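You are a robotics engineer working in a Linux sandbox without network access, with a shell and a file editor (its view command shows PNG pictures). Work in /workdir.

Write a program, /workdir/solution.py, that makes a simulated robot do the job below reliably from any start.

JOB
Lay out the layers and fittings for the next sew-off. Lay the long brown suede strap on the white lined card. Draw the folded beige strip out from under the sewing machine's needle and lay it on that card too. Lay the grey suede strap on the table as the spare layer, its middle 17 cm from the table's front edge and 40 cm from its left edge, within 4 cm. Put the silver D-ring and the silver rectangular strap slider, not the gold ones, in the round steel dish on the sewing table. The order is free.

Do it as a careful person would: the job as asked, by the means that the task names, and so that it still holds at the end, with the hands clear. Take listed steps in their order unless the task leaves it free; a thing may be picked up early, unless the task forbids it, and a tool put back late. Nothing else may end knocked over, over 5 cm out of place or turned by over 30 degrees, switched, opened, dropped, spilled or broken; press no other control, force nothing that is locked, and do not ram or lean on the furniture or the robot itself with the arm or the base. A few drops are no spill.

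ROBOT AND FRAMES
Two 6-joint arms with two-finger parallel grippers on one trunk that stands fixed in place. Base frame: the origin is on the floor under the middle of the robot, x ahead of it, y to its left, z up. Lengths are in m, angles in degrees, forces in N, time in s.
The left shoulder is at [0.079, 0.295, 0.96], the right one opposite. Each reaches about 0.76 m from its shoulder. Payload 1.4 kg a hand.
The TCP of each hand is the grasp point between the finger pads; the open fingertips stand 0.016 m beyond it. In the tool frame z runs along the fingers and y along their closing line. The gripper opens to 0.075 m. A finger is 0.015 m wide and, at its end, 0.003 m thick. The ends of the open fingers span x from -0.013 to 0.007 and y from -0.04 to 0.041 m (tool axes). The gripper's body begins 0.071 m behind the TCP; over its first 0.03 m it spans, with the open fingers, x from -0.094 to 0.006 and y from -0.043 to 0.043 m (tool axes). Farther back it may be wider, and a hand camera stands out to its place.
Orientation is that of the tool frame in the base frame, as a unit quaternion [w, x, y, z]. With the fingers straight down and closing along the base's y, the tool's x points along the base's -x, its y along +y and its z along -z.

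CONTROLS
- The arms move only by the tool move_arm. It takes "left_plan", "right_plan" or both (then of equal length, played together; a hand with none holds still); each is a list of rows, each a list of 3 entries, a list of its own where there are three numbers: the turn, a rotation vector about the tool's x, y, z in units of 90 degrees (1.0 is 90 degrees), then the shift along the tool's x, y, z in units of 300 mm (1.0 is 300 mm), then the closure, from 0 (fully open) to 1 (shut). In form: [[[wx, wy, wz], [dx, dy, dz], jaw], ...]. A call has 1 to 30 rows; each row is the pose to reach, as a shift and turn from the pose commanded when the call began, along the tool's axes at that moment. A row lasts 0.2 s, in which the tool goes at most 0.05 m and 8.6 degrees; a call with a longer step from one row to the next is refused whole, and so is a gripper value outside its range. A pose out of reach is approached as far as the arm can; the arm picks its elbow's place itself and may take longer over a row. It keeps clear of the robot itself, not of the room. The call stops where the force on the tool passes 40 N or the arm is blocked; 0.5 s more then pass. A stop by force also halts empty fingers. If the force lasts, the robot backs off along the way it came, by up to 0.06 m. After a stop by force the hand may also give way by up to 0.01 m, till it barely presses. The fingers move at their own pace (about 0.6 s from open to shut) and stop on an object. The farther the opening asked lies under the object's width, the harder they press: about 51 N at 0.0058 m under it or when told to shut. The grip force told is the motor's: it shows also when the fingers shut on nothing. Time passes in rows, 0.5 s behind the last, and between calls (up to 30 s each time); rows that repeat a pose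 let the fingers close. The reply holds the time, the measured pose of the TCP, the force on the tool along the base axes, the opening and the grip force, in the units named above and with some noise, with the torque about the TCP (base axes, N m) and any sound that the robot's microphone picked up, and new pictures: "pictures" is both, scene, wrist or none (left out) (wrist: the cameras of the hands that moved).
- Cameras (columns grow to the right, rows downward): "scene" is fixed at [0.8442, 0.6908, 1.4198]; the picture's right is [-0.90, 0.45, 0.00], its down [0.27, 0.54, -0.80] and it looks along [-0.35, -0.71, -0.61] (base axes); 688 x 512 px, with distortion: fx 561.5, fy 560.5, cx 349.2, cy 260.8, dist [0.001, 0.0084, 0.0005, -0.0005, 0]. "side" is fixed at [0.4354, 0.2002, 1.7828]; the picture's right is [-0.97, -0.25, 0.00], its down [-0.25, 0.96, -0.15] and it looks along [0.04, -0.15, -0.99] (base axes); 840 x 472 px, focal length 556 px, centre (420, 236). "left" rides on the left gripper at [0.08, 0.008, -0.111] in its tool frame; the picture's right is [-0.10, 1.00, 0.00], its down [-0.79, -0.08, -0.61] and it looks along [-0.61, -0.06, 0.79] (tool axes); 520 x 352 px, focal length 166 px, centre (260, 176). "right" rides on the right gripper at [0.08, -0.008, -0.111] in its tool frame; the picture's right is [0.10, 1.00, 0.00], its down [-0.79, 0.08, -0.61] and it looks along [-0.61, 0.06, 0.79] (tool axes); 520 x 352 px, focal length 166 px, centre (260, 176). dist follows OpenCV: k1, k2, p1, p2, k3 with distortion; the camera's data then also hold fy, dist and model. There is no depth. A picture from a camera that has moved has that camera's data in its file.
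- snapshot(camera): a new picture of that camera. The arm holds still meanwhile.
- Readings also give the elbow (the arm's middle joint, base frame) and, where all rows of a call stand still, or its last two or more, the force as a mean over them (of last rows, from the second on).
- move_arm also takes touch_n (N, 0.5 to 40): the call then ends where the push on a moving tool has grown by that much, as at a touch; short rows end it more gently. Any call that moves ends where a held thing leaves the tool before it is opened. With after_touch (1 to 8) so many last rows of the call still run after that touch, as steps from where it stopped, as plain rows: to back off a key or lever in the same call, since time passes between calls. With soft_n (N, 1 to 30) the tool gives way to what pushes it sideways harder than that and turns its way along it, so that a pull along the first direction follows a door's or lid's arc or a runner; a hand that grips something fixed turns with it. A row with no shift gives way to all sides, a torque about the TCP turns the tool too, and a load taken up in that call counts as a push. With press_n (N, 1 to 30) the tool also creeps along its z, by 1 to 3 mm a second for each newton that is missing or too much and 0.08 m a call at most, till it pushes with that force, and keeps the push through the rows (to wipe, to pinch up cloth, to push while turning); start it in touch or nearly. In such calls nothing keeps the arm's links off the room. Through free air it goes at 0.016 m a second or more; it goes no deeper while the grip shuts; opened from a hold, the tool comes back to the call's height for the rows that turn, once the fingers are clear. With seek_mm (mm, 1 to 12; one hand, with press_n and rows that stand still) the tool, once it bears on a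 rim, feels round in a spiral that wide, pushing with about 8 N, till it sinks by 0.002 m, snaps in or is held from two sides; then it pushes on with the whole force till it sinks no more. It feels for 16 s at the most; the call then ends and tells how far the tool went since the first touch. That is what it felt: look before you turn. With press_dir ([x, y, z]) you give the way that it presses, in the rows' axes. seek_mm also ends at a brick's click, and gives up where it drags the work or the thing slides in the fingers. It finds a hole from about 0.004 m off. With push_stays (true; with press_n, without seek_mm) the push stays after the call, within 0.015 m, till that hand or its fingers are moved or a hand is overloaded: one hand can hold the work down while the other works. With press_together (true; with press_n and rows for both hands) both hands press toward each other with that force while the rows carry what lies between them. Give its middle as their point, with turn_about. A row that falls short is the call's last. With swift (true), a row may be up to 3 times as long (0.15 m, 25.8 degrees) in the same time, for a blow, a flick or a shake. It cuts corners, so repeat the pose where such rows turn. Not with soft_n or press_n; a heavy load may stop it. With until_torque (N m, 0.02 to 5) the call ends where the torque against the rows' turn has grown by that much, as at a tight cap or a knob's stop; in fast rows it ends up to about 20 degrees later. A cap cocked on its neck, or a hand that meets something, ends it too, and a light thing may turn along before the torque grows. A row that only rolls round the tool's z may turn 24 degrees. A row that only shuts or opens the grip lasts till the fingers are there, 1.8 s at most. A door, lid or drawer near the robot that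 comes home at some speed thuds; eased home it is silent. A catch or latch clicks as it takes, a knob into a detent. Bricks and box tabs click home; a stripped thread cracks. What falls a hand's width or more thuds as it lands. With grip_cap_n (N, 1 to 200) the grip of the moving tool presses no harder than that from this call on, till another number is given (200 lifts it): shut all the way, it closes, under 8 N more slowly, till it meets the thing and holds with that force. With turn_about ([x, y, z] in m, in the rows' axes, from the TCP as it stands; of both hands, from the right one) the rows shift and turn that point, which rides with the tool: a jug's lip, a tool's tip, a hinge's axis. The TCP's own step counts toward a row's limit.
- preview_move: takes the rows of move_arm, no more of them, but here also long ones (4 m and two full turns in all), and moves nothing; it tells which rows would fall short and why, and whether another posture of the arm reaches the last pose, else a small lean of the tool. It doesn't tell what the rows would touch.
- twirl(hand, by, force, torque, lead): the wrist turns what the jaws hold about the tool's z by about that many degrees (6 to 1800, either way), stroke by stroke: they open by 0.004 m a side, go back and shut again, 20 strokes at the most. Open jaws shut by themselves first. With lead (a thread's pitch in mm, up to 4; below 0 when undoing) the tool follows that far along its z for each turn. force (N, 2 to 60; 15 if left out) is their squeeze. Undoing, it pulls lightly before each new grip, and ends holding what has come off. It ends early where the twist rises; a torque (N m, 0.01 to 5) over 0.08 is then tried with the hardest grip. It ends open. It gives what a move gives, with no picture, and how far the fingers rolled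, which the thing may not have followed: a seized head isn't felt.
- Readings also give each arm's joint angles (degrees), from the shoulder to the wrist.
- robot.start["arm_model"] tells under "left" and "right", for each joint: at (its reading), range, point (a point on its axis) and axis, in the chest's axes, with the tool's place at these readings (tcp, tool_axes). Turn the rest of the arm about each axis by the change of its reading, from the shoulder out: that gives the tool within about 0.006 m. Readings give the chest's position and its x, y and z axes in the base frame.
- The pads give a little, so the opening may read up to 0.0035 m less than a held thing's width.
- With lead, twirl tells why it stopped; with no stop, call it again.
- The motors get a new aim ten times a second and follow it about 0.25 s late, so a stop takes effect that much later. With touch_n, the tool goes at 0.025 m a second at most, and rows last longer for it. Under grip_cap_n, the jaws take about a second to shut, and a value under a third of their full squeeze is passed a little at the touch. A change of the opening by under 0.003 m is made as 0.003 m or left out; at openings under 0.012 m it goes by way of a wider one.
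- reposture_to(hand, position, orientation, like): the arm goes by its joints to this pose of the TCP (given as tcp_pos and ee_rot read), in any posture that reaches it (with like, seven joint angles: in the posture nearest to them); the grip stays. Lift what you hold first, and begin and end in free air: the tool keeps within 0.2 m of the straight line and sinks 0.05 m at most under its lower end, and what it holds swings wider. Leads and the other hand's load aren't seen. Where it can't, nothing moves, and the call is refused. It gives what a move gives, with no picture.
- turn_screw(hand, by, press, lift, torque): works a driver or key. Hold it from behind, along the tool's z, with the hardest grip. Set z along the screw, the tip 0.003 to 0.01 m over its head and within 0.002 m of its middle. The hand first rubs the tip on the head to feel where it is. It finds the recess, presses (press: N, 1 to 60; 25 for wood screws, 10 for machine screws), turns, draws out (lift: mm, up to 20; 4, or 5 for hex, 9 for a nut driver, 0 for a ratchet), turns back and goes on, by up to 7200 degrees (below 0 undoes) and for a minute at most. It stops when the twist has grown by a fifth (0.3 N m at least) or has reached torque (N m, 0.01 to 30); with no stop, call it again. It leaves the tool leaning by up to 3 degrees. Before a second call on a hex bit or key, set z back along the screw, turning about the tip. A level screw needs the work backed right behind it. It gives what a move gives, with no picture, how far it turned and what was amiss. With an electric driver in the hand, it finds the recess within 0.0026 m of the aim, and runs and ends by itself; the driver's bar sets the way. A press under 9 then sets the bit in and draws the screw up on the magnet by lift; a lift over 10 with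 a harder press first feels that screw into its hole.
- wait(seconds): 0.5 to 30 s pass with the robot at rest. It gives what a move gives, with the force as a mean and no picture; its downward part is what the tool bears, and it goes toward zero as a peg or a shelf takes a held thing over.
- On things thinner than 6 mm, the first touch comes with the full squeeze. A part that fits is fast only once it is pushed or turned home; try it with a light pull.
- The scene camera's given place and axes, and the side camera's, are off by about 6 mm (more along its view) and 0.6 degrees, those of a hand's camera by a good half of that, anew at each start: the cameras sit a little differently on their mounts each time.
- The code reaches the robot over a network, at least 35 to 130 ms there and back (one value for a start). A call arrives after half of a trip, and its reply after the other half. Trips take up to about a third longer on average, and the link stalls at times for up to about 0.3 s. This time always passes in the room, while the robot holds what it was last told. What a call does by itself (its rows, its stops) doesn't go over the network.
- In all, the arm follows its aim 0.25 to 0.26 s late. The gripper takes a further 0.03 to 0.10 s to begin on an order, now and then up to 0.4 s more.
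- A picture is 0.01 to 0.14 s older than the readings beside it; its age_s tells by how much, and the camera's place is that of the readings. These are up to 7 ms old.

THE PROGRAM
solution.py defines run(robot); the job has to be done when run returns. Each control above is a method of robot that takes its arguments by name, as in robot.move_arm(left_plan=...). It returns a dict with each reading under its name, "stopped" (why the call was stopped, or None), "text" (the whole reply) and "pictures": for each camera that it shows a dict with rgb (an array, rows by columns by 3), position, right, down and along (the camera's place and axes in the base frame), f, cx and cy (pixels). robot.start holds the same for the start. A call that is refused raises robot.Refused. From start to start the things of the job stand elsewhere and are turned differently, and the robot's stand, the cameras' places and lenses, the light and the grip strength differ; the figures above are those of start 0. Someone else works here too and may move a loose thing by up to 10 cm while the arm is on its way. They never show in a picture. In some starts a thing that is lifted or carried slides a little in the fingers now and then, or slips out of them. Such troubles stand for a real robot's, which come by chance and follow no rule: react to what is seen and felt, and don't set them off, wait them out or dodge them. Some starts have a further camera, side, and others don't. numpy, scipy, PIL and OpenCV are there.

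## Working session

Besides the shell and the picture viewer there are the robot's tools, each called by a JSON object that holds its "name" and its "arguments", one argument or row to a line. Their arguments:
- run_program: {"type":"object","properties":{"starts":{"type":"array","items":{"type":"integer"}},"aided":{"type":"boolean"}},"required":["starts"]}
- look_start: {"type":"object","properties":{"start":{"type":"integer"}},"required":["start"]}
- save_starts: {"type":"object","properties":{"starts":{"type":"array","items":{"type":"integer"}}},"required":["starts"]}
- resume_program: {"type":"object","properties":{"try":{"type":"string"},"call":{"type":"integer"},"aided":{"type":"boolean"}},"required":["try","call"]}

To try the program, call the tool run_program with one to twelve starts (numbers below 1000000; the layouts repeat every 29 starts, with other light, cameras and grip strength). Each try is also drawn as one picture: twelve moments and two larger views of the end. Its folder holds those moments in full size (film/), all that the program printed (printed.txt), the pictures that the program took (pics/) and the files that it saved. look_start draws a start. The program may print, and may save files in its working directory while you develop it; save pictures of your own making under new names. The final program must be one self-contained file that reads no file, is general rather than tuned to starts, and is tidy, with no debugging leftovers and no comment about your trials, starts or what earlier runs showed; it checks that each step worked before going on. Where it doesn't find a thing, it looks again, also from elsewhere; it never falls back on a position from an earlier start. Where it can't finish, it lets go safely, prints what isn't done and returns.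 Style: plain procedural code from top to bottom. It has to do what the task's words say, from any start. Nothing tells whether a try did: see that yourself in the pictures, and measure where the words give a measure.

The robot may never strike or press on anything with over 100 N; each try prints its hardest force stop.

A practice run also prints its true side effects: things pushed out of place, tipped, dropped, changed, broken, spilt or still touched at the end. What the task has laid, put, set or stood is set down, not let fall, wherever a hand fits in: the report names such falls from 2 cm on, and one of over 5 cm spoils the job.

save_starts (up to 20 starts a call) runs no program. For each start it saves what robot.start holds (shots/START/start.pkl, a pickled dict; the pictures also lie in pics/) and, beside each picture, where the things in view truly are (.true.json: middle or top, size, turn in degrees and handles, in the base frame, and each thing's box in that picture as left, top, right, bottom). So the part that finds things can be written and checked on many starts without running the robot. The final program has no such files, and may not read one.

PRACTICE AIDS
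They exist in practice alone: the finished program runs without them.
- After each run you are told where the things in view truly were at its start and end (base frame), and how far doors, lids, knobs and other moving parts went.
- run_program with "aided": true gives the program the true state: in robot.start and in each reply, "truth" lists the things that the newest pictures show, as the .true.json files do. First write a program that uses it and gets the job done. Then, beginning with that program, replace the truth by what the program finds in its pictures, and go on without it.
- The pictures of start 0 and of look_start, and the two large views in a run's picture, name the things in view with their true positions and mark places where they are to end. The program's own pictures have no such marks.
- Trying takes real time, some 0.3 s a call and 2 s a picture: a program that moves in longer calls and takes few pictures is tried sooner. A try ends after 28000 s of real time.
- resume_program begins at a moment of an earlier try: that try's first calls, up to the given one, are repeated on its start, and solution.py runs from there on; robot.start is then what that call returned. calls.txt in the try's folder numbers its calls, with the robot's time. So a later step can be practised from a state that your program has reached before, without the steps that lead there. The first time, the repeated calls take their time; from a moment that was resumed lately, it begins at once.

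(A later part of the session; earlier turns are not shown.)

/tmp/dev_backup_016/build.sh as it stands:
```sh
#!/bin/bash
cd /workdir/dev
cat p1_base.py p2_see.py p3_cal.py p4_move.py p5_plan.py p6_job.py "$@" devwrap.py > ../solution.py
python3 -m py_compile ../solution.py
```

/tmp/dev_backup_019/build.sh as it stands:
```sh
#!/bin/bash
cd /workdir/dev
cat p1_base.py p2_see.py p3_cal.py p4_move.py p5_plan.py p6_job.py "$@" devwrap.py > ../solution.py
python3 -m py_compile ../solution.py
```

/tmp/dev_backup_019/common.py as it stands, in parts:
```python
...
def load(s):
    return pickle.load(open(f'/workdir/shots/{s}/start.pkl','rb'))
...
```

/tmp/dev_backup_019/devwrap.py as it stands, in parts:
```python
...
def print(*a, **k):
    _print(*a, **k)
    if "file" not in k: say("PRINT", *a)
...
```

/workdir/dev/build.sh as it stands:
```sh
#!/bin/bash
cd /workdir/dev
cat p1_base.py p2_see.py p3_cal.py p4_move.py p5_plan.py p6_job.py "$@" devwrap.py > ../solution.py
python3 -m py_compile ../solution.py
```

View /tmp/v.png

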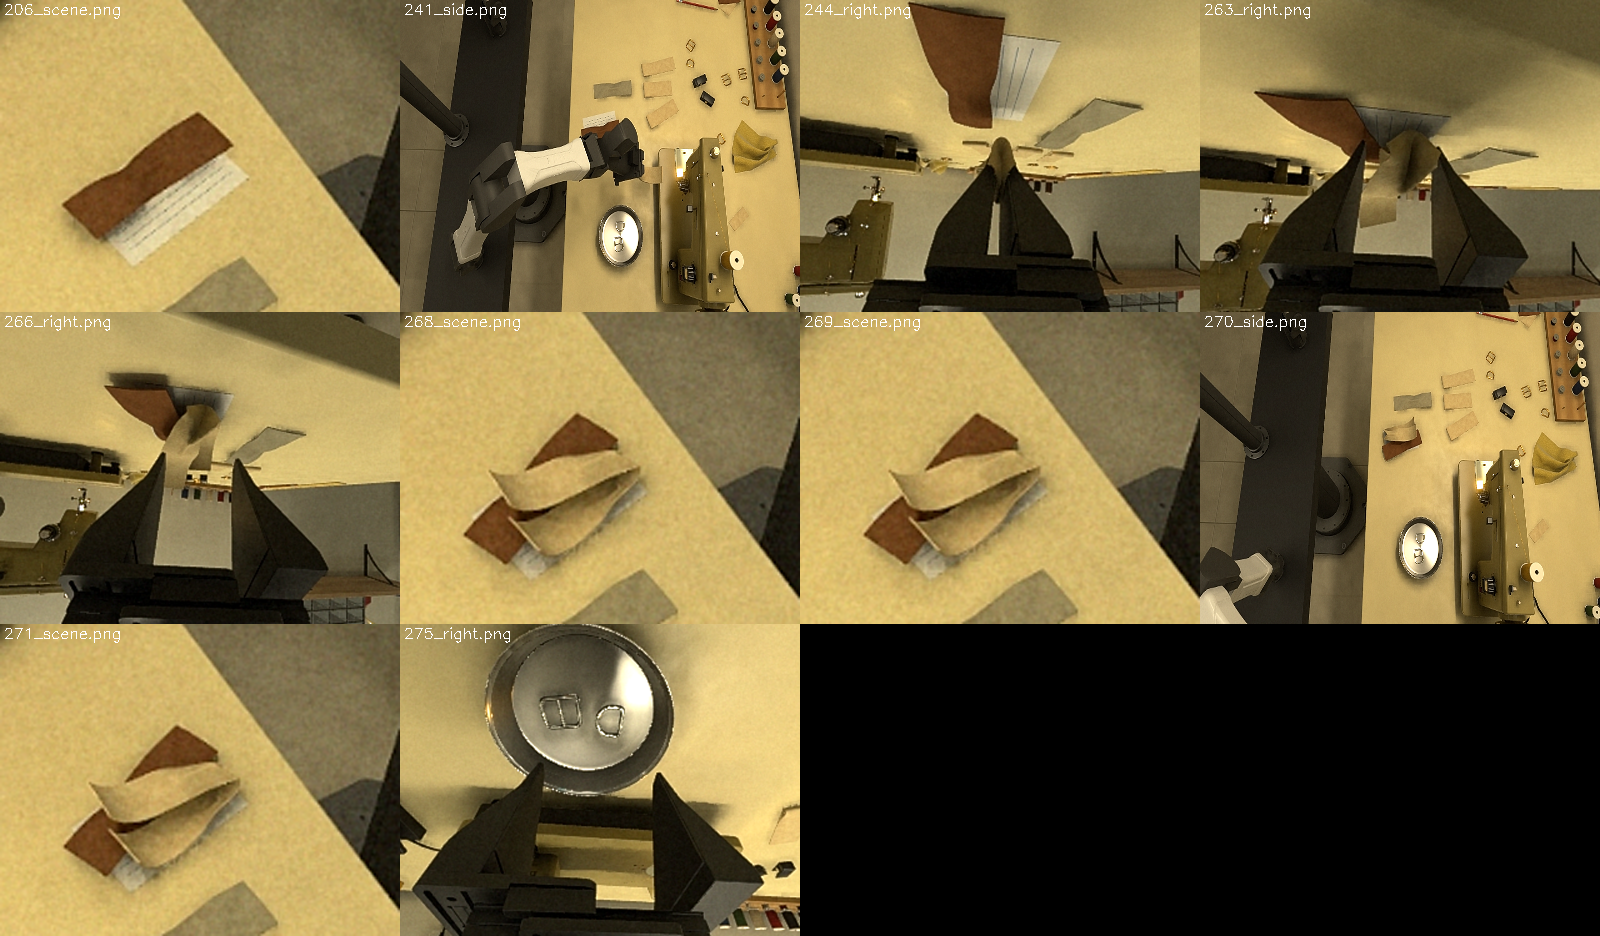

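```bash
cd /workdir/dev; cat > t_splay.py <<'E'
import pickle,glob,os,numpy as np,multiprocessing as mp
def one(f):
    try: L=pickle.load(open(f,'rb'))
    except Exception: return None
    last=None
    for l in L:
        for t in l[2].get('truth') or []:
            if t['name']=='folded suede strip': last=t
    return os.path.basename(os.path.dirname(f)),last
if __name__=='__main__':
    with mp.Pool(2) as P: R=[r for r in P.map(one,sorted(f for f in glob.glob('/workdir/runs/0[345]*/log.pkl'))) if r and r[1]]
    print(R[0])
    print(' '.join('%s:%d'%(n.replace('start',''),t['centre'][2]*1000-760) for n,t in R))
E
timeout 550 python3 t_splay.py
```

```text
('030_start215', {'name': 'folded suede strip', 'centre': [0.591, 0.081, 0.783], 'corners': [[0.628, 0.044, 0.818], [0.585, 0.14, 0.778], [0.558, 0.134, 0.778], [0.589, 0.031, 0.822]], 'top_z': 0.822, 'own_corners': [[0.625, 0.041, 0.818], [0.589, 0.031, 0.822], [0.592, 0.033, 0.822], [0.628, 0.044, 0.818]], 'lies_open': 0.29})
030_215:23 031_213:10 031_214:10 031_215:12 031_216:9 031_217:9 031_218:10 031_219:9 031_221:10 031_222:11 031_239:10 032_217:10 032_223:10 032_224:11 032_225:10 032_226:13 032_227:12 032_228:11 032_229:10 032_230:10 032_231:12 033_223:12 033_228:12 033_232:14 033_233:13 033_234:12 033_235:12 033_236:19 033_237:9 034_236:13 034_237:15 034_238:15 034_240:10 034_245:13 034_246:11 038_236:11 038_238:21 038_249:13 038_262:18 038_265:9 038_274:12 039_236:20 039_242:17 039_253:17 039_265:28 039_271:12 039_294:11 040_241:12 040_243:16 040_244:14 040_247:15 040_248:13 040_265:15 042_250:14 042_251:18 042_252:14 042_254:16 042_255:16 042_256:14 042_268:12 043_257:13 043_258:14 043_259:13 043_260:12 043_261:12 043_263:12 043_264:15 043_266:13 043_267:17 043_269:12 049_311:13 049_319:14 049_320:14 049_321:13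 049_322:13 049_323:18 052_324:71 052_325:19 052_326:18 052_327:12
```

```bash
cd /workdir; n=0; m=0; for d in runs/*/; do if [ -e $d/pics/000_side.json ]; then n=$((n+1)); else m=$((m+1)); echo -n "$d "; fi; done; echo; echo with $n without $m; ls shots | wc -l; for d in shots/*/; do ls $d/pics 2>/dev/null | grep -c side.png; done | sort | uniq -c; cat dev/x_noside.py; cat dev/devwrap.py; df -h /workdir | tail -1; nproc
```

```text
runs/010_start46/ runs/012_start75/ runs/013_start75/ runs/015_start104/ runs/017_start142/ runs/018_start142/ runs/020_start158/ runs/021_start158/ runs/022_start149/ runs/024_start183/ runs/026_start204/ runs/028_start215/ runs/029_start215/ runs/030_start215/ runs/035_start238/ runs/036_start236/ runs/037_start236/ runs/046_start319/ runs/047_start319/ runs/048_start319/ runs/050_start319/ runs/051_start319/ 
with 182 without 22
60
     20 0
     40 1


_run_with_side = run
def run(robot):
    robot.start["pictures"].pop("side", None)
    _run_with_side(robot)


# ======== development only
import pickle, time, traceback
DEV = {"log": [], "t0": time.time()}
np.set_printoptions(suppress=True, linewidth=200, precision=4)
def say(*a):
    print(len(DEV["log"]), *a, file=open("say.txt", "a"))
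class _Spy:
    def __init__(self, robot):
        self._r = robot; self.start = robot.start; self.Refused = robot.Refused
        DEV["log"].append(("start", {}, robot.start, None))
    def __getattr__(self, name):
        def call(**k):
            r = getattr(self._r, name)(**k)
            w = DEV.get("world", {})
            snap = pickle.loads(pickle.dumps({a: b for a, b in w.items() if a not in ("robot", "reading", "pictures")})) if name == "snapshot" or r.get("stopped") else None
            DEV["log"].append((name, k, r, snap))
            if r.get("stopped") and "as much as was asked" not in r["stopped"]: say("STOP", r["stopped"][:200])
            return r
        return call
_run = run
_print = print
def print(*a, **k):
    _print(*a, **k)
    if "file" not in k: say("PRINT", *a)
def run(robot):
    try:
        _run(_Spy(robot))
    except Exception:
        say(traceback.format_exc()); _print(traceback.format_exc()[-400:])
    finally:
        say("cpu", round(time.process_time()), "real", round(time.time() - DEV["t0"]))
        pickle.dump(DEV["log"], open("log.pkl", "wb"))
/dev/vda        252G   17G   65G  20% /
2
```

```bash
cd /workdir; for d in shots/*/; do if ! ls $d/pics 2>/dev/null | grep -q side.png; then echo -n "$d: $(ls $d | tr '\n' ' ') | "; fi; done | cut -c1-1500; echo; ls shots | tr '\n' ' '
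```

```text
shots/1001/: start.pkl  | shots/10010/: start.pkl  | shots/123456/: start.pkl  | shots/2002/: start.pkl  | shots/234567/: start.pkl  | shots/3003/: start.pkl  | shots/345678/: start.pkl  | shots/4004/: start.pkl  | shots/456789/: start.pkl  | shots/5005/: start.pkl  | shots/55511/: start.pkl  | shots/567891/: start.pkl  | shots/6006/: start.pkl  | shots/678912/: start.pkl  | shots/7007/: start.pkl  | shots/77712/: start.pkl  | shots/789123/: start.pkl  | shots/8008/: start.pkl  | shots/9009/: start.pkl  | shots/999999/: start.pkl  | 

0 1 10 1001 10010 11 12 123456 13 14 15 16 17 18 19 2 20 2002 21 22 23 234567 24 25 26 27 28 29 3 30 3003 31 32 33 34 345678 35 36 37 38 39 4 4004 456789 5 5005 55511 567891 6 6006 678912 7 7007 77712 789123 8 8008 9 9009 999999 
```

```bash
cd /workdir; python3 - <<'E'
import pickle,glob
print([(f.split('/')[1],len(pickle.load(open(f,'rb'))['pictures'])) for f in glob.glob('shots/*/start.pkl') if int(f.split('/')[1])>100])
E
```

```text
[('567891', 4), ('4004', 4), ('6006', 4), ('3003', 4), ('678912', 4), ('345678', 4), ('55511', 4), ('8008', 4), ('789123', 4), ('234567', 4), ('7007', 4), ('5005', 4), ('10010', 4), ('9009', 4), ('456789', 4), ('1001', 4), ('77712', 4), ('2002', 4), ('999999', 4), ('123456', 4)]
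```

```bash
cd /workdir/dev && ./build.sh x_noside.py
```

```text
(no output)
```

{"name": "run_program", "arguments": {
  "starts": [338,339,340,341,342,343,344,345,346,347,348,349],
  "aided": true
}}

```text
start 338: the program ran to its end; ended at 347 s after 238 calls; force stops 0; side effects: none; picture: runs/054_start338/film.png
truly, at the start (base frame, m): suede strap middle [0.5, 0.26, 0.761], its own corners [[0.424, 0.277, 0.763], [0.427, 0.232, 0.761], [0.576, 0.243, 0.761], [0.573, 0.288, 0.763]], 100% lying open; job card middle [0.431, -0.098, 0.76], turned -12.0 degrees; folded suede strip middle [0.752, 0.0, 0.83], its own corners [[0.807, 0.019, 0.859], [0.807, -0.019, 0.859], [0.805, -0.019, 0.861], [0.805, 0.018, 0.861]], 45% lying open; suede strap middle [0.481, 0.449, 0.761], its own corners [[0.408, 0.477, 0.763], [0.404, 0.432, 0.761], [0.553, 0.42, 0.761], [0.557, 0.465, 0.763]], 100% lying open; sewing table front top [0.46, -0.1, 0.76], turned -90.0 degrees; D-ring middle [0.374, -0.196, 0.762], turned -59.0 degrees; fittings dish middle [0.477, -0.305, 0.781], turned 88.0 degrees; strap slider middle [0.541, -0.182, 0.762], turned -5.0 degrees; zigzag slider middle [0.701, -0.1, 1.001], slid to 0.0 (shut 0.0, open 0.036); stitch length dial middle [0.702, -0.222, 0.972], turned to 200.0 degrees (shut 0.0, open 250.0); reverse button middle [0.705, -0.222, 0.917], slid to -0.0 (shut 0.0, open 0.007); thread tension dial middle [0.71, -0.038, 0.926], turned to -0.0 degrees (shut 0.0, open 240.0); drop feed knob middle [0.693, -0.205, 0.832], turned to 0.0 degrees (shut 0.0, open 90.0); power switch middle [0.705, -0.232, 0.882], slid to 0.02 (shut 0.0, open 0.02); bobbin winder latch middle [0.729, -0.224, 1.051], slid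 to 0.0 (shut 0.0, open 0.008)
truly, at the end (base frame, m): suede strap middle [0.429, -0.115, 0.765], its own corners [[0.361, -0.077, 0.768], [0.351, -0.121, 0.765], [0.497, -0.152, 0.761], [0.506, -0.108, 0.762]], 100% lying open; job card middle [0.432, -0.095, 0.76], turned -12.0 degrees; folded suede strip middle [0.452, -0.085, 0.777], its own corners [[0.513, -0.076, 0.791], [0.506, -0.112, 0.797], [0.503, -0.108, 0.814], [0.511, -0.072, 0.807]], 46% lying open; suede strap middle [0.5, 0.262, 0.767], its own corners [[0.425, 0.283, 0.761], [0.427, 0.238, 0.761], [0.574, 0.24, 0.771], [0.574, 0.285, 0.77]], 99% lying open; sewing table front top [0.46, -0.1, 0.76], turned -90.0 degrees; D-ring middle [0.474, -0.278, 0.776], turned -60.0 degrees; fittings dish middle [0.477, -0.305, 0.781], turned 88.0 degrees; strap slider middle [0.471, -0.325, 0.776], turned 11.0 degrees; suede brush middle [0.65, -0.6, 0.776], turned -10.0 degrees
truly, parts that move: zigzag slider slides from 0 (shut) to 36 (open) mm: 0 at the start, 0 to 0 on the way, 0 at the end; stitch length dial turns from 0 (shut) to 250 (open) degrees: 200 at the start, 200 to 200 on the way, 200 at the end; reverse button slides from 0 (shut) to 7 (open) mm: -0 at the start, -0 to -0 on the way, -0 at the end; thread tension dial turns from 0 (shut) to 240 (open) degrees: -0 at the start, -0 to -0 on the way, 0 at the end; drop feed knob turns from 0 (shut) to 90 (open) degrees: 0 at the start, 0 to 0 on the way, 0 at the end; power switch slides from 0 (shut) to 20 (open) mm: 20 at the start, 20 to 20 on the way, 20 at the end; bobbin winder latch slides from 0 (shut) to 8 (open) mm: 0 at the start, 0 to 0 on the way, 0 at the end; slide plate slides from 0 (shut) to 50 (open) mm: 0 at the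 start, 0 to 0 on the way, 0 at the end
All is laid out.

start 339: the program ran to its end; ended at 348 s after 243 calls; force stops 0; side effects: none; picture: runs/054_start339/film.png
truly, at the start (base frame, m): suede strap middle [0.45, 0.21, 0.761], its own corners [[0.374, 0.227, 0.763], [0.377, 0.182, 0.761], [0.526, 0.193, 0.761], [0.523, 0.238, 0.763]], 100% lying open; job card middle [0.423, 0.059, 0.76], turned 35.0 degrees; folded suede strip middle [0.702, -0.05, 0.83], its own corners [[0.757, -0.031, 0.859], [0.757, -0.069, 0.859], [0.755, -0.069, 0.861], [0.755, -0.032, 0.861]], 45% lying open; suede strap middle [0.431, 0.399, 0.761], its own corners [[0.358, 0.427, 0.763], [0.354, 0.382, 0.761], [0.503, 0.37, 0.761], [0.507, 0.415, 0.763]], 100% lying open; sewing table front top [0.41, -0.15, 0.76], turned -90.0 degrees; D-ring middle [0.323, -0.094, 0.762], turned 63.0 degrees; fittings dish middle [0.436, -0.348, 0.781], turned 51.0 degrees; strap slider middle [0.532, -0.094, 0.762], turned -118.0 degrees; zigzag slider middle [0.651, -0.15, 1.001], slid to 0.0 (shut 0.0, open 0.036); stitch length dial middle [0.652, -0.272, 0.972], turned to 200.0 degrees (shut 0.0, open 250.0); thread tension dial middle [0.66, -0.088, 0.926], turned to -0.0 degrees (shut 0.0, open 240.0); reverse button middle [0.655, -0.272, 0.917], slid to -0.0 (shut 0.0, open 0.007); doubled suede offcut middle [0.623, 0.225, 0.762], its own corners [[0.679, 0.252, 0.761], [0.683, 0.208, 0.761], [0.674, 0.209, 0.762], [0.669, 0.253, 0.762]], 55% lying open; doubled suede offcut middle [0.639, 0.149, 0.762], its own corners [[0.685, 0.198, 0.761], [0.704, 0.161, 0.761], [0.699, 0.155, 0.762], [0.68, 0.193, 0.762]], 55% lying open; bobbin winder latch middle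 [0.679, -0.274, 1.051], slid to 0.0 (shut 0.0, open 0.008); power switch middle [0.655, -0.282, 0.882], slid to 0.02 (shut 0.0, open 0.02)
truly, at the end (base frame, m): suede strap middle [0.436, 0.046, 0.768], its own corners [[0.363, 0.022, 0.763], [0.389, -0.015, 0.761], [0.51, 0.072, 0.767], [0.483, 0.108, 0.769]], 100% lying open; job card middle [0.426, 0.059, 0.76], turned 35.0 degrees; folded suede strip middle [0.415, 0.07, 0.772], its own corners [[0.444, 0.122, 0.797], [0.467, 0.093, 0.804], [0.466, 0.09, 0.804], [0.444, 0.12, 0.798]], 45% lying open; suede strap middle [0.449, 0.211, 0.765], its own corners [[0.374, 0.232, 0.763], [0.375, 0.187, 0.763], [0.524, 0.19, 0.767], [0.523, 0.235, 0.766]], 100% lying open; sewing table front top [0.41, -0.15, 0.76], turned -90.0 degrees; D-ring middle [0.432, -0.324, 0.776], turned 61.0 degrees; fittings dish middle [0.436, -0.348, 0.781], turned 51.0 degrees; strap slider middle [0.434, -0.37, 0.776], turned -120.0 degrees; stitch length dial middle [0.652, -0.272, 0.972], turned to 200.0 degrees (shut 0.0, open 250.0); reverse button middle [0.655, -0.272, 0.917], slid to -0.0 (shut 0.0, open 0.007); suede brush middle [0.6, -0.65, 0.776], turned -10.0 degrees; hand wheel middle [0.7, -0.343, 0.99], turned to -0.2 degrees (shut 0.0, open 360.0); speed pedal middle [0.658, -0.51, 0.793], turned to -0.0 degrees (shut 0.0, open 10.0); power switch middle [0.655, -0.282, 0.882], slid to 0.02 (shut 0.0, open 0.02); bobbin winder latch middle [0.679, -0.274, 1.051], slid to 0.0 (shut 0.0, open 0.008); foot control middle [0.66, -0.51, 0.771], turned -90.0 degrees
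truly, parts that move: zigzag slider slides from 0 (shut) to 36 (open) mm: 0 at the start, 0 to 0 on the way, 0 at the end; stitch length dial turns from 0 (shut) to 250 (open) degrees: 200 at the start, 200 to 200 on the way, 200 at the end; thread tension dial turns from 0 (shut) to 240 (open) degrees: -0 at the start, -0 to -0 on the way, 0 at the end; reverse button slides from 0 (shut) to 7 (open) mm: -0 at the start, -0 to -0 on the way, -0 at the end; bobbin winder latch slides from 0 (shut) to 8 (open) mm: 0 at the start, 0 to 0 on the way, 0 at the end; power switch slides from 0 (shut) to 20 (open) mm: 20 at the start, 20 to 20 on the way, 20 at the end; hand wheel turns from 0 (shut) to 360 (open) degrees: -0 at the start, -0.2 to -0 on the way, -0.2 at the end; speed pedal turns from 0 (shut) to 10 (open) degrees: -0 at the start, -0 to -0 on the way, -0 at the end
Mishap: the right hand was stopped (stopped in row 1 (right hand): the held thing left the tool; the commanded pose is now the measured one).
All is laid out.

start 340: the program ran to its end; ended at 375 s after 244 calls; force stops 0; side effects: none; picture: runs/054_start340/film.png
truly, at the start (base frame, m): suede strap middle [0.55, 0.21, 0.761], its own corners [[0.474, 0.227, 0.763], [0.477, 0.182, 0.761], [0.626, 0.193, 0.761], [0.623, 0.238, 0.763]], 100% lying open; job card middle [0.477, -0.046, 0.76], turned -22.0 degrees; folded suede strip middle [0.802, -0.05, 0.83], its own corners [[0.857, -0.031, 0.859], [0.857, -0.069, 0.859], [0.855, -0.069, 0.861], [0.855, -0.032, 0.861]], 45% lying open; suede strap middle [0.531, 0.399, 0.761], its own corners [[0.458, 0.427, 0.763], [0.454, 0.382, 0.761], [0.603, 0.37, 0.761], [0.607, 0.415, 0.763]], 100% lying open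; sewing table front top [0.51, -0.15, 0.76], turned -90.0 degrees; D-ring middle [0.489, -0.23, 0.762], turned 123.0 degrees; fittings dish middle [0.509, -0.392, 0.781], turned -40.0 degrees; strap slider middle [0.527, -0.129, 0.762], turned 150.0 degrees; stitch length dial middle [0.752, -0.272, 0.972], turned to 200.0 degrees (shut 0.0, open 250.0); zigzag slider middle [0.751, -0.15, 1.001], slid to 0.0 (shut 0.0, open 0.036); reverse button middle [0.755, -0.272, 0.917], slid to -0.0 (shut 0.0, open 0.007)
truly, at the end (base frame, m): suede strap middle [0.477, -0.066, 0.767], its own corners [[0.412, -0.025, 0.765], [0.4, -0.068, 0.763], [0.544, -0.106, 0.763], [0.555, -0.063, 0.768]], 100% lying open; job card middle [0.482, -0.049, 0.76], turned -22.0 degrees; folded suede strip middle [0.49, -0.032, 0.774], its own corners [[0.548, -0.029, 0.8], [0.534, -0.063, 0.807], [0.534, -0.06, 0.809], [0.548, -0.026, 0.801]], 44% lying open; suede strap middle [0.545, 0.214, 0.765], its own corners [[0.47, 0.236, 0.762], [0.471, 0.191, 0.762], [0.62, 0.192, 0.768], [0.62, 0.237, 0.767]], 100% lying open; sewing table front top [0.51, -0.15, 0.76], turned -90.0 degrees; D-ring middle [0.504, -0.371, 0.776], turned 121.0 degrees; fittings dish middle [0.509, -0.392, 0.781], turned -40.0 degrees; strap slider middle [0.51, -0.412, 0.776], turned 150.0 degrees
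truly, parts that move: stitch length dial turns from 0 (shut) to 250 (open) degrees: 200 at the start, 200 to 200 on the way, 200 at the end; zigzag slider slides from 0 (shut) to 36 (open) mm: 0 at the start, 0 to 0 on the way, 0 at the end; reverse button slides from 0 (shut) to 7 (open) mm: -0 at the start, -0 to -0 on the way, -0 at the end; leather clip jaw turns from 0 (shut) to 28 (open) degrees: -0 at the start, -0 to -0 on the way, -0 at the end; slide plate slides from 0 (shut) to 50 (open) mm: 0 at the start, 0 to 0 on the way, 0 at the end; thread tension dial turns from 0 (shut) to 240 (open) degrees: -0 at the start, -0 to -0 on the way, 0 at the end; presser foot slides from 0 (shut) to 12 (open) mm: 11.4 at the start, 11.4 to 11.7 on the way, 11.7 at the end; needle bar slides from -24 (shut) to 10 (open) mm: -0 at the start, -0 to -0 on the way, -0 at the end
All is laid out.

start 341: the program ran to its end; ended at 418 s after 275 calls; force stops 0; side effects: none; picture: runs/054_start341/film.png
truly, at the start (base frame, m): suede strap middle [0.5, 0.21, 0.761], its own corners [[0.424, 0.227, 0.763], [0.427, 0.182, 0.761], [0.576, 0.193, 0.761], [0.573, 0.238, 0.763]], 100% lying open; job card middle [0.542, 0.077, 0.76], turned 78.0 degrees; folded suede strip middle [0.752, -0.05, 0.83], its own corners [[0.807, -0.031, 0.859], [0.807, -0.069, 0.859], [0.805, -0.069, 0.861], [0.805, -0.032, 0.861]], 45% lying open; suede strap middle [0.481, 0.399, 0.761], its own corners [[0.408, 0.427, 0.763], [0.404, 0.382, 0.761], [0.553, 0.37, 0.761], [0.557, 0.415, 0.763]], 100% lying open; sewing table front top [0.46, -0.15, 0.76], turned -90.0 degrees; D-ring middle [0.412, -0.009, 0.762], turned 66.0 degrees; fittings dish middle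 [0.491, -0.399, 0.781], turned -167.0 degrees; strap slider middle [0.575, -0.25, 0.762], turned 24.0 degrees; zigzag slider middle [0.701, -0.15, 1.001], slid to 0.0 (shut 0.0, open 0.036); stitch length dial middle [0.702, -0.272, 0.972], turned to 200.0 degrees (shut 0.0, open 250.0); thread tension dial middle [0.71, -0.088, 0.926], turned to -0.0 degrees (shut 0.0, open 240.0); reverse button middle [0.705, -0.272, 0.917], slid to -0.0 (shut 0.0, open 0.007)
truly, at the end (base frame, m): suede strap middle [0.559, 0.075, 0.768], its own corners [[0.525, 0.006, 0.761], [0.569, -0.002, 0.761], [0.593, 0.145, 0.768], [0.55, 0.152, 0.77]], 98% lying open; job card middle [0.545, 0.078, 0.76], turned 78.0 degrees; folded suede strip middle [0.53, 0.08, 0.774], its own corners [[0.519, 0.143, 0.788], [0.554, 0.136, 0.797], [0.554, 0.136, 0.798], [0.518, 0.143, 0.789]], 45% lying open; suede strap middle [0.495, 0.216, 0.767], its own corners [[0.421, 0.238, 0.761], [0.421, 0.193, 0.761], [0.569, 0.194, 0.77], [0.569, 0.239, 0.769]], 100% lying open; sewing table front top [0.46, -0.15, 0.76], turned -90.0 degrees; D-ring middle [0.486, -0.378, 0.776], turned 71.0 degrees; fittings dish middle [0.491, -0.399, 0.781], turned -167.0 degrees; strap slider middle [0.49, -0.422, 0.776], turned 21.0 degrees; stitch length dial middle [0.702, -0.272, 0.972], turned to 200.0 degrees (shut 0.0, open 250.0)
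truly, parts that move: zigzag slider slides from 0 (shut) to 36 (open) mm: 0 at the start, 0 to 0 on the way, 0 at the end; stitch length dial turns from 0 (shut) to 250 (open) degrees: 200 at the start, 200 to 200 on the way, 200 at the end; thread tension dial turns from 0 (shut) to 240 (open) degrees: -0 at the start, -0 to -0 on the way, 0 at the end; reverse button slides from 0 (shut) to 7 (open) mm: -0 at the start, -0 to -0 on the way, -0 at the end; leather clip jaw turns from 0 (shut) to 28 (open) degrees: -0 at the start, -0 to -0 on the way, -0 at the end; slide plate slides from 0 (shut) to 50 (open) mm: 0 at the start, 0 to 0 on the way, 0 at the end; presser foot thumb screw turns from 0 (shut) to 90 (open) degrees: 0 at the start, 0 to 0 on the way, 0 at the end; presser foot slides from 0 (shut) to 12 (open) mm: 11.4 at the start, 11.4 to 11.7 on the way, 11.7 at the end
Mishap: the right hand was stopped (stopped in row 4 (right hand): the held thing left the tool; the commanded pose is now the measured one).
All is laid out.

start 342: the program ran to its end; ended at 356 s after 242 calls; force stops 0; side effects: none; picture: runs/054_start342/film.png
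truly, at the start (base frame, m): suede strap middle [0.5, 0.26, 0.761], its own corners [[0.424, 0.277, 0.763], [0.427, 0.232, 0.761], [0.576, 0.243, 0.761], [0.573, 0.288, 0.763]], 100% lying open; job card middle [0.456, 0.129, 0.76], turned -19.0 degrees; folded suede strip middle [0.752, 0.001, 0.83], its own corners [[0.807, 0.019, 0.859], [0.807, -0.018, 0.859], [0.805, -0.019, 0.861], [0.805, 0.019, 0.861]], 45% lying open; suede strap middle [0.48, 0.449, 0.761], its own corners [[0.408, 0.477, 0.763], [0.404, 0.432, 0.761], [0.553, 0.421, 0.761], [0.557, 0.465, 0.763]], 100% lying open; sewing table front top [0.46, -0.1, 0.76], turned -90.0 degrees; D-ring middle [0.555, 0.102, 0.762], turned -165.0 degrees; fittings dish middle [0.459, -0.104, 0.781], turned -45.0 degrees; strap slider middle [0.472, 0.04, 0.762], turned 115.0 degrees; zigzag slider middle [0.701, -0.1, 1.001], slid to 0.0 (shut 0.0, open 0.036); doubled suede offcut middle [0.673, 0.275, 0.762], its own corners [[0.729, 0.302, 0.761], [0.733, 0.258, 0.761], [0.724, 0.259, 0.762], [0.719, 0.303, 0.762]], 55% lying open; thread tension dial middle [0.71, -0.038, 0.926], turned to -0.0 degrees (shut 0.0, open 240.0); doubled suede offcut middle [0.678, 0.345, 0.762], its own corners [[0.74, 0.382, 0.761], [0.75, 0.343, 0.761], [0.739, 0.337, 0.762], [0.731, 0.376, 0.762]], 56% lying open; doubled suede offcut middle [0.689, 0.199, 0.762], its own corners [[0.735, 0.248, 0.761], [0.754, 0.211, 0.761], [0.749, 0.205, 0.762], [0.73, 0.243, 0.762]], 55% lying open
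truly, at the end (base frame, m): suede strap middle [0.456, 0.106, 0.768], its own corners [[0.383, 0.131, 0.762], [0.381, 0.087, 0.761], [0.53, 0.081, 0.767], [0.531, 0.126, 0.77]], 98% lying open; job card middle [0.458, 0.128, 0.76], turned -20.0 degrees; folded suede strip middle [0.464, 0.145, 0.774], its own corners [[0.52, 0.149, 0.8], [0.508, 0.114, 0.806], [0.509, 0.117, 0.811], [0.521, 0.152, 0.804]], 43% lying open; suede strap middle [0.496, 0.264, 0.765], its own corners [[0.422, 0.289, 0.762], [0.421, 0.244, 0.761], [0.569, 0.238, 0.768], [0.571, 0.283, 0.767]], 100% lying open; sewing table front top [0.46, -0.1, 0.76], turned -90.0 degrees; D-ring middle [0.459, -0.08, 0.776], turned 150.0 degrees; fittings dish middle [0.459, -0.104, 0.781], turned -45.0 degrees; strap slider middle [0.458, -0.131, 0.776], turned 120.0 degrees; suede brush middle [0.65, -0.6, 0.776], turned -10.0 degrees
truly, parts that move: zigzag slider slides from 0 (shut) to 36 (open) mm: 0 at the start, 0 to 0 on the way, 0 at the end; thread tension dial turns from 0 (shut) to 240 (open) degrees: -0 at the start, -0 to -0 on the way, 0 at the end; slide plate slides from 0 (shut) to 50 (open) mm: 0 at the start, 0 to 0 on the way, 0 at the end; leather clip jaw turns from 0 (shut) to 28 (open) degrees: -0 at the start, -0 to -0 on the way, -0 at the end; presser foot slides from 0 (shut) to 12 (open) mm: 11.4 at the start, 11.4 to 11.7 on the way, 11.7 at the end; presser foot lever turns from 0 (shut) to 85 (open) degrees: 81.1 at the start, 81.1 to 83.3 on the way, 83.2 at the end; needle bar slides from -24 (shut) to 10 (open) mm: -0 at the start, -0 to -0 on the way, -0 at the end; presser foot thumb screw turns from 0 (shut) to 90 (open) degrees: 0 at the start, 0 to 0 on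 the way, 0 at the end
All is laid out.

start 343: the program ran to its end; ended at 347 s after 238 calls; force stops 0; side effects: none; picture: runs/054_start343/film.png
truly, at the start (base frame, m): suede strap middle [0.55, 0.21, 0.761], its own corners [[0.474, 0.227, 0.763], [0.477, 0.182, 0.761], [0.626, 0.193, 0.761], [0.623, 0.238, 0.763]], 100% lying open; job card middle [0.509, 0.089, 0.76], turned 158.0 degrees; folded suede strip middle [0.802, -0.05, 0.83], its own corners [[0.857, -0.031, 0.859], [0.857, -0.069, 0.859], [0.855, -0.069, 0.861], [0.855, -0.032, 0.861]], 45% lying open; suede strap middle [0.531, 0.399, 0.761], its own corners [[0.458, 0.427, 0.763], [0.454, 0.382, 0.761], [0.603, 0.37, 0.761], [0.607, 0.415, 0.763]], 100% lying open; sewing table front top [0.51, -0.15, 0.76], turned -90.0 degrees; D-ring middle [0.406, -0.15, 0.762], turned 93.0 degrees; fittings dish middle [0.539, -0.303, 0.781], turned -146.0 degrees; strap slider middle [0.526, -0.056, 0.762], turned 17.0 degrees
truly, at the end (base frame, m): suede strap middle [0.5, 0.07, 0.767], its own corners [[0.437, 0.115, 0.761], [0.423, 0.072, 0.761], [0.564, 0.027, 0.767], [0.577, 0.07, 0.771]], 100% lying open; job card middle [0.509, 0.089, 0.76], turned 159.0 degrees; folded suede strip middle [0.532, 0.103, 0.773], its own corners [[0.593, 0.111, 0.79], [0.587, 0.074, 0.79], [0.588, 0.077, 0.8], [0.594, 0.113, 0.792]], 47% lying open; suede strap middle [0.549, 0.213, 0.767], its own corners [[0.475, 0.235, 0.764], [0.475, 0.19, 0.762], [0.623, 0.189, 0.769], [0.623, 0.234, 0.768]], 100% lying open; sewing table front top [0.51, -0.15, 0.76], turned -90.0 degrees; D-ring middle [0.535, -0.281, 0.776], turned 82.0 degrees; fittings dish middle [0.539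, -0.303, 0.781], turned -146.0 degrees; strap slider middle [0.538, -0.326, 0.776], turned 20.0 degrees
truly, parts that move: leather clip jaw turns from 0 (shut) to 28 (open) degrees: -0 at the start, -0 to -0 on the way, -0 at the end; slide plate slides from 0 (shut) to 50 (open) mm: 0 at the start, 0 to 0 on the way, 0 at the end; thread tension dial turns from 0 (shut) to 240 (open) degrees: -0 at the start, -0 to -0 on the way, 0 at the end; presser foot thumb screw turns from 0 (shut) to 90 (open) degrees: 0 at the start, 0 to 0 on the way, 0 at the end; presser foot slides from 0 (shut) to 12 (open) mm: 11.4 at the start, 11.4 to 11.7 on the way, 11.7 at the end; zigzag slider slides from 0 (shut) to 36 (open) mm: 0 at the start, 0 to 0 on the way, 0 at the end; foot pressure knob turns from 0 (shut) to 180 (open) degrees: 90 at the start, 90 to 90 on the way, 90 at the end; needle bar slides from -24 (shut) to 10 (open) mm: -0 at the start, -0 to -0 on the way, -0 at the end
All is laid out.

start 344: the program ran to its end; ended at 419 s after 255 calls; force stops 0; side effects: none; picture: runs/054_start344/film.png
truly, at the start (base frame, m): suede strap middle [0.5, 0.26, 0.761], its own corners [[0.424, 0.277, 0.763], [0.427, 0.232, 0.761], [0.576, 0.243, 0.761], [0.573, 0.288, 0.763]], 100% lying open; job card middle [0.572, 0.083, 0.76], turned -22.0 degrees; folded suede strip middle [0.752, 0.0, 0.83], its own corners [[0.807, 0.019, 0.859], [0.807, -0.019, 0.859], [0.805, -0.019, 0.861], [0.805, 0.018, 0.861]], 45% lying open; suede strap middle [0.481, 0.449, 0.761], its own corners [[0.408, 0.477, 0.763], [0.404, 0.432, 0.761], [0.553, 0.42, 0.761], [0.557, 0.465, 0.763]], 100% lying open; sewing table front top [0.46, -0.1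, 0.76], turned -90.0 degrees; D-ring middle [0.442, 0.111, 0.762], turned 90.0 degrees; fittings dish middle [0.472, -0.105, 0.781], turned 138.0 degrees; strap slider middle [0.403, 0.067, 0.762], turned -167.0 degrees; zigzag slider middle [0.701, -0.1, 1.001], slid to 0.0 (shut 0.0, open 0.036); thread tension dial middle [0.71, -0.038, 0.926], turned to -0.0 degrees (shut 0.0, open 240.0)
truly, at the end (base frame, m): suede strap middle [0.568, 0.064, 0.767], its own corners [[0.496, 0.095, 0.765], [0.491, 0.05, 0.763], [0.639, 0.034, 0.764], [0.643, 0.079, 0.767]], 100% lying open; job card middle [0.572, 0.083, 0.76], turned -22.0 degrees; folded suede strip middle [0.58, 0.097, 0.778], its own corners [[0.637, 0.103, 0.801], [0.624, 0.069, 0.81], [0.619, 0.067, 0.822], [0.632, 0.102, 0.818]], 42% lying open; suede strap middle [0.498, 0.266, 0.764], its own corners [[0.423, 0.29, 0.763], [0.423, 0.245, 0.763], [0.572, 0.243, 0.765], [0.573, 0.287, 0.765]], 100% lying open; sewing table front top [0.46, -0.1, 0.76], turned -90.0 degrees; D-ring middle [0.48, -0.083, 0.776], turned 112.0 degrees; fittings dish middle [0.472, -0.105, 0.781], turned 138.0 degrees; strap slider middle [0.463, -0.126, 0.776], turned -159.0 degrees; suede brush middle [0.65, -0.6, 0.776], turned -10.0 degrees
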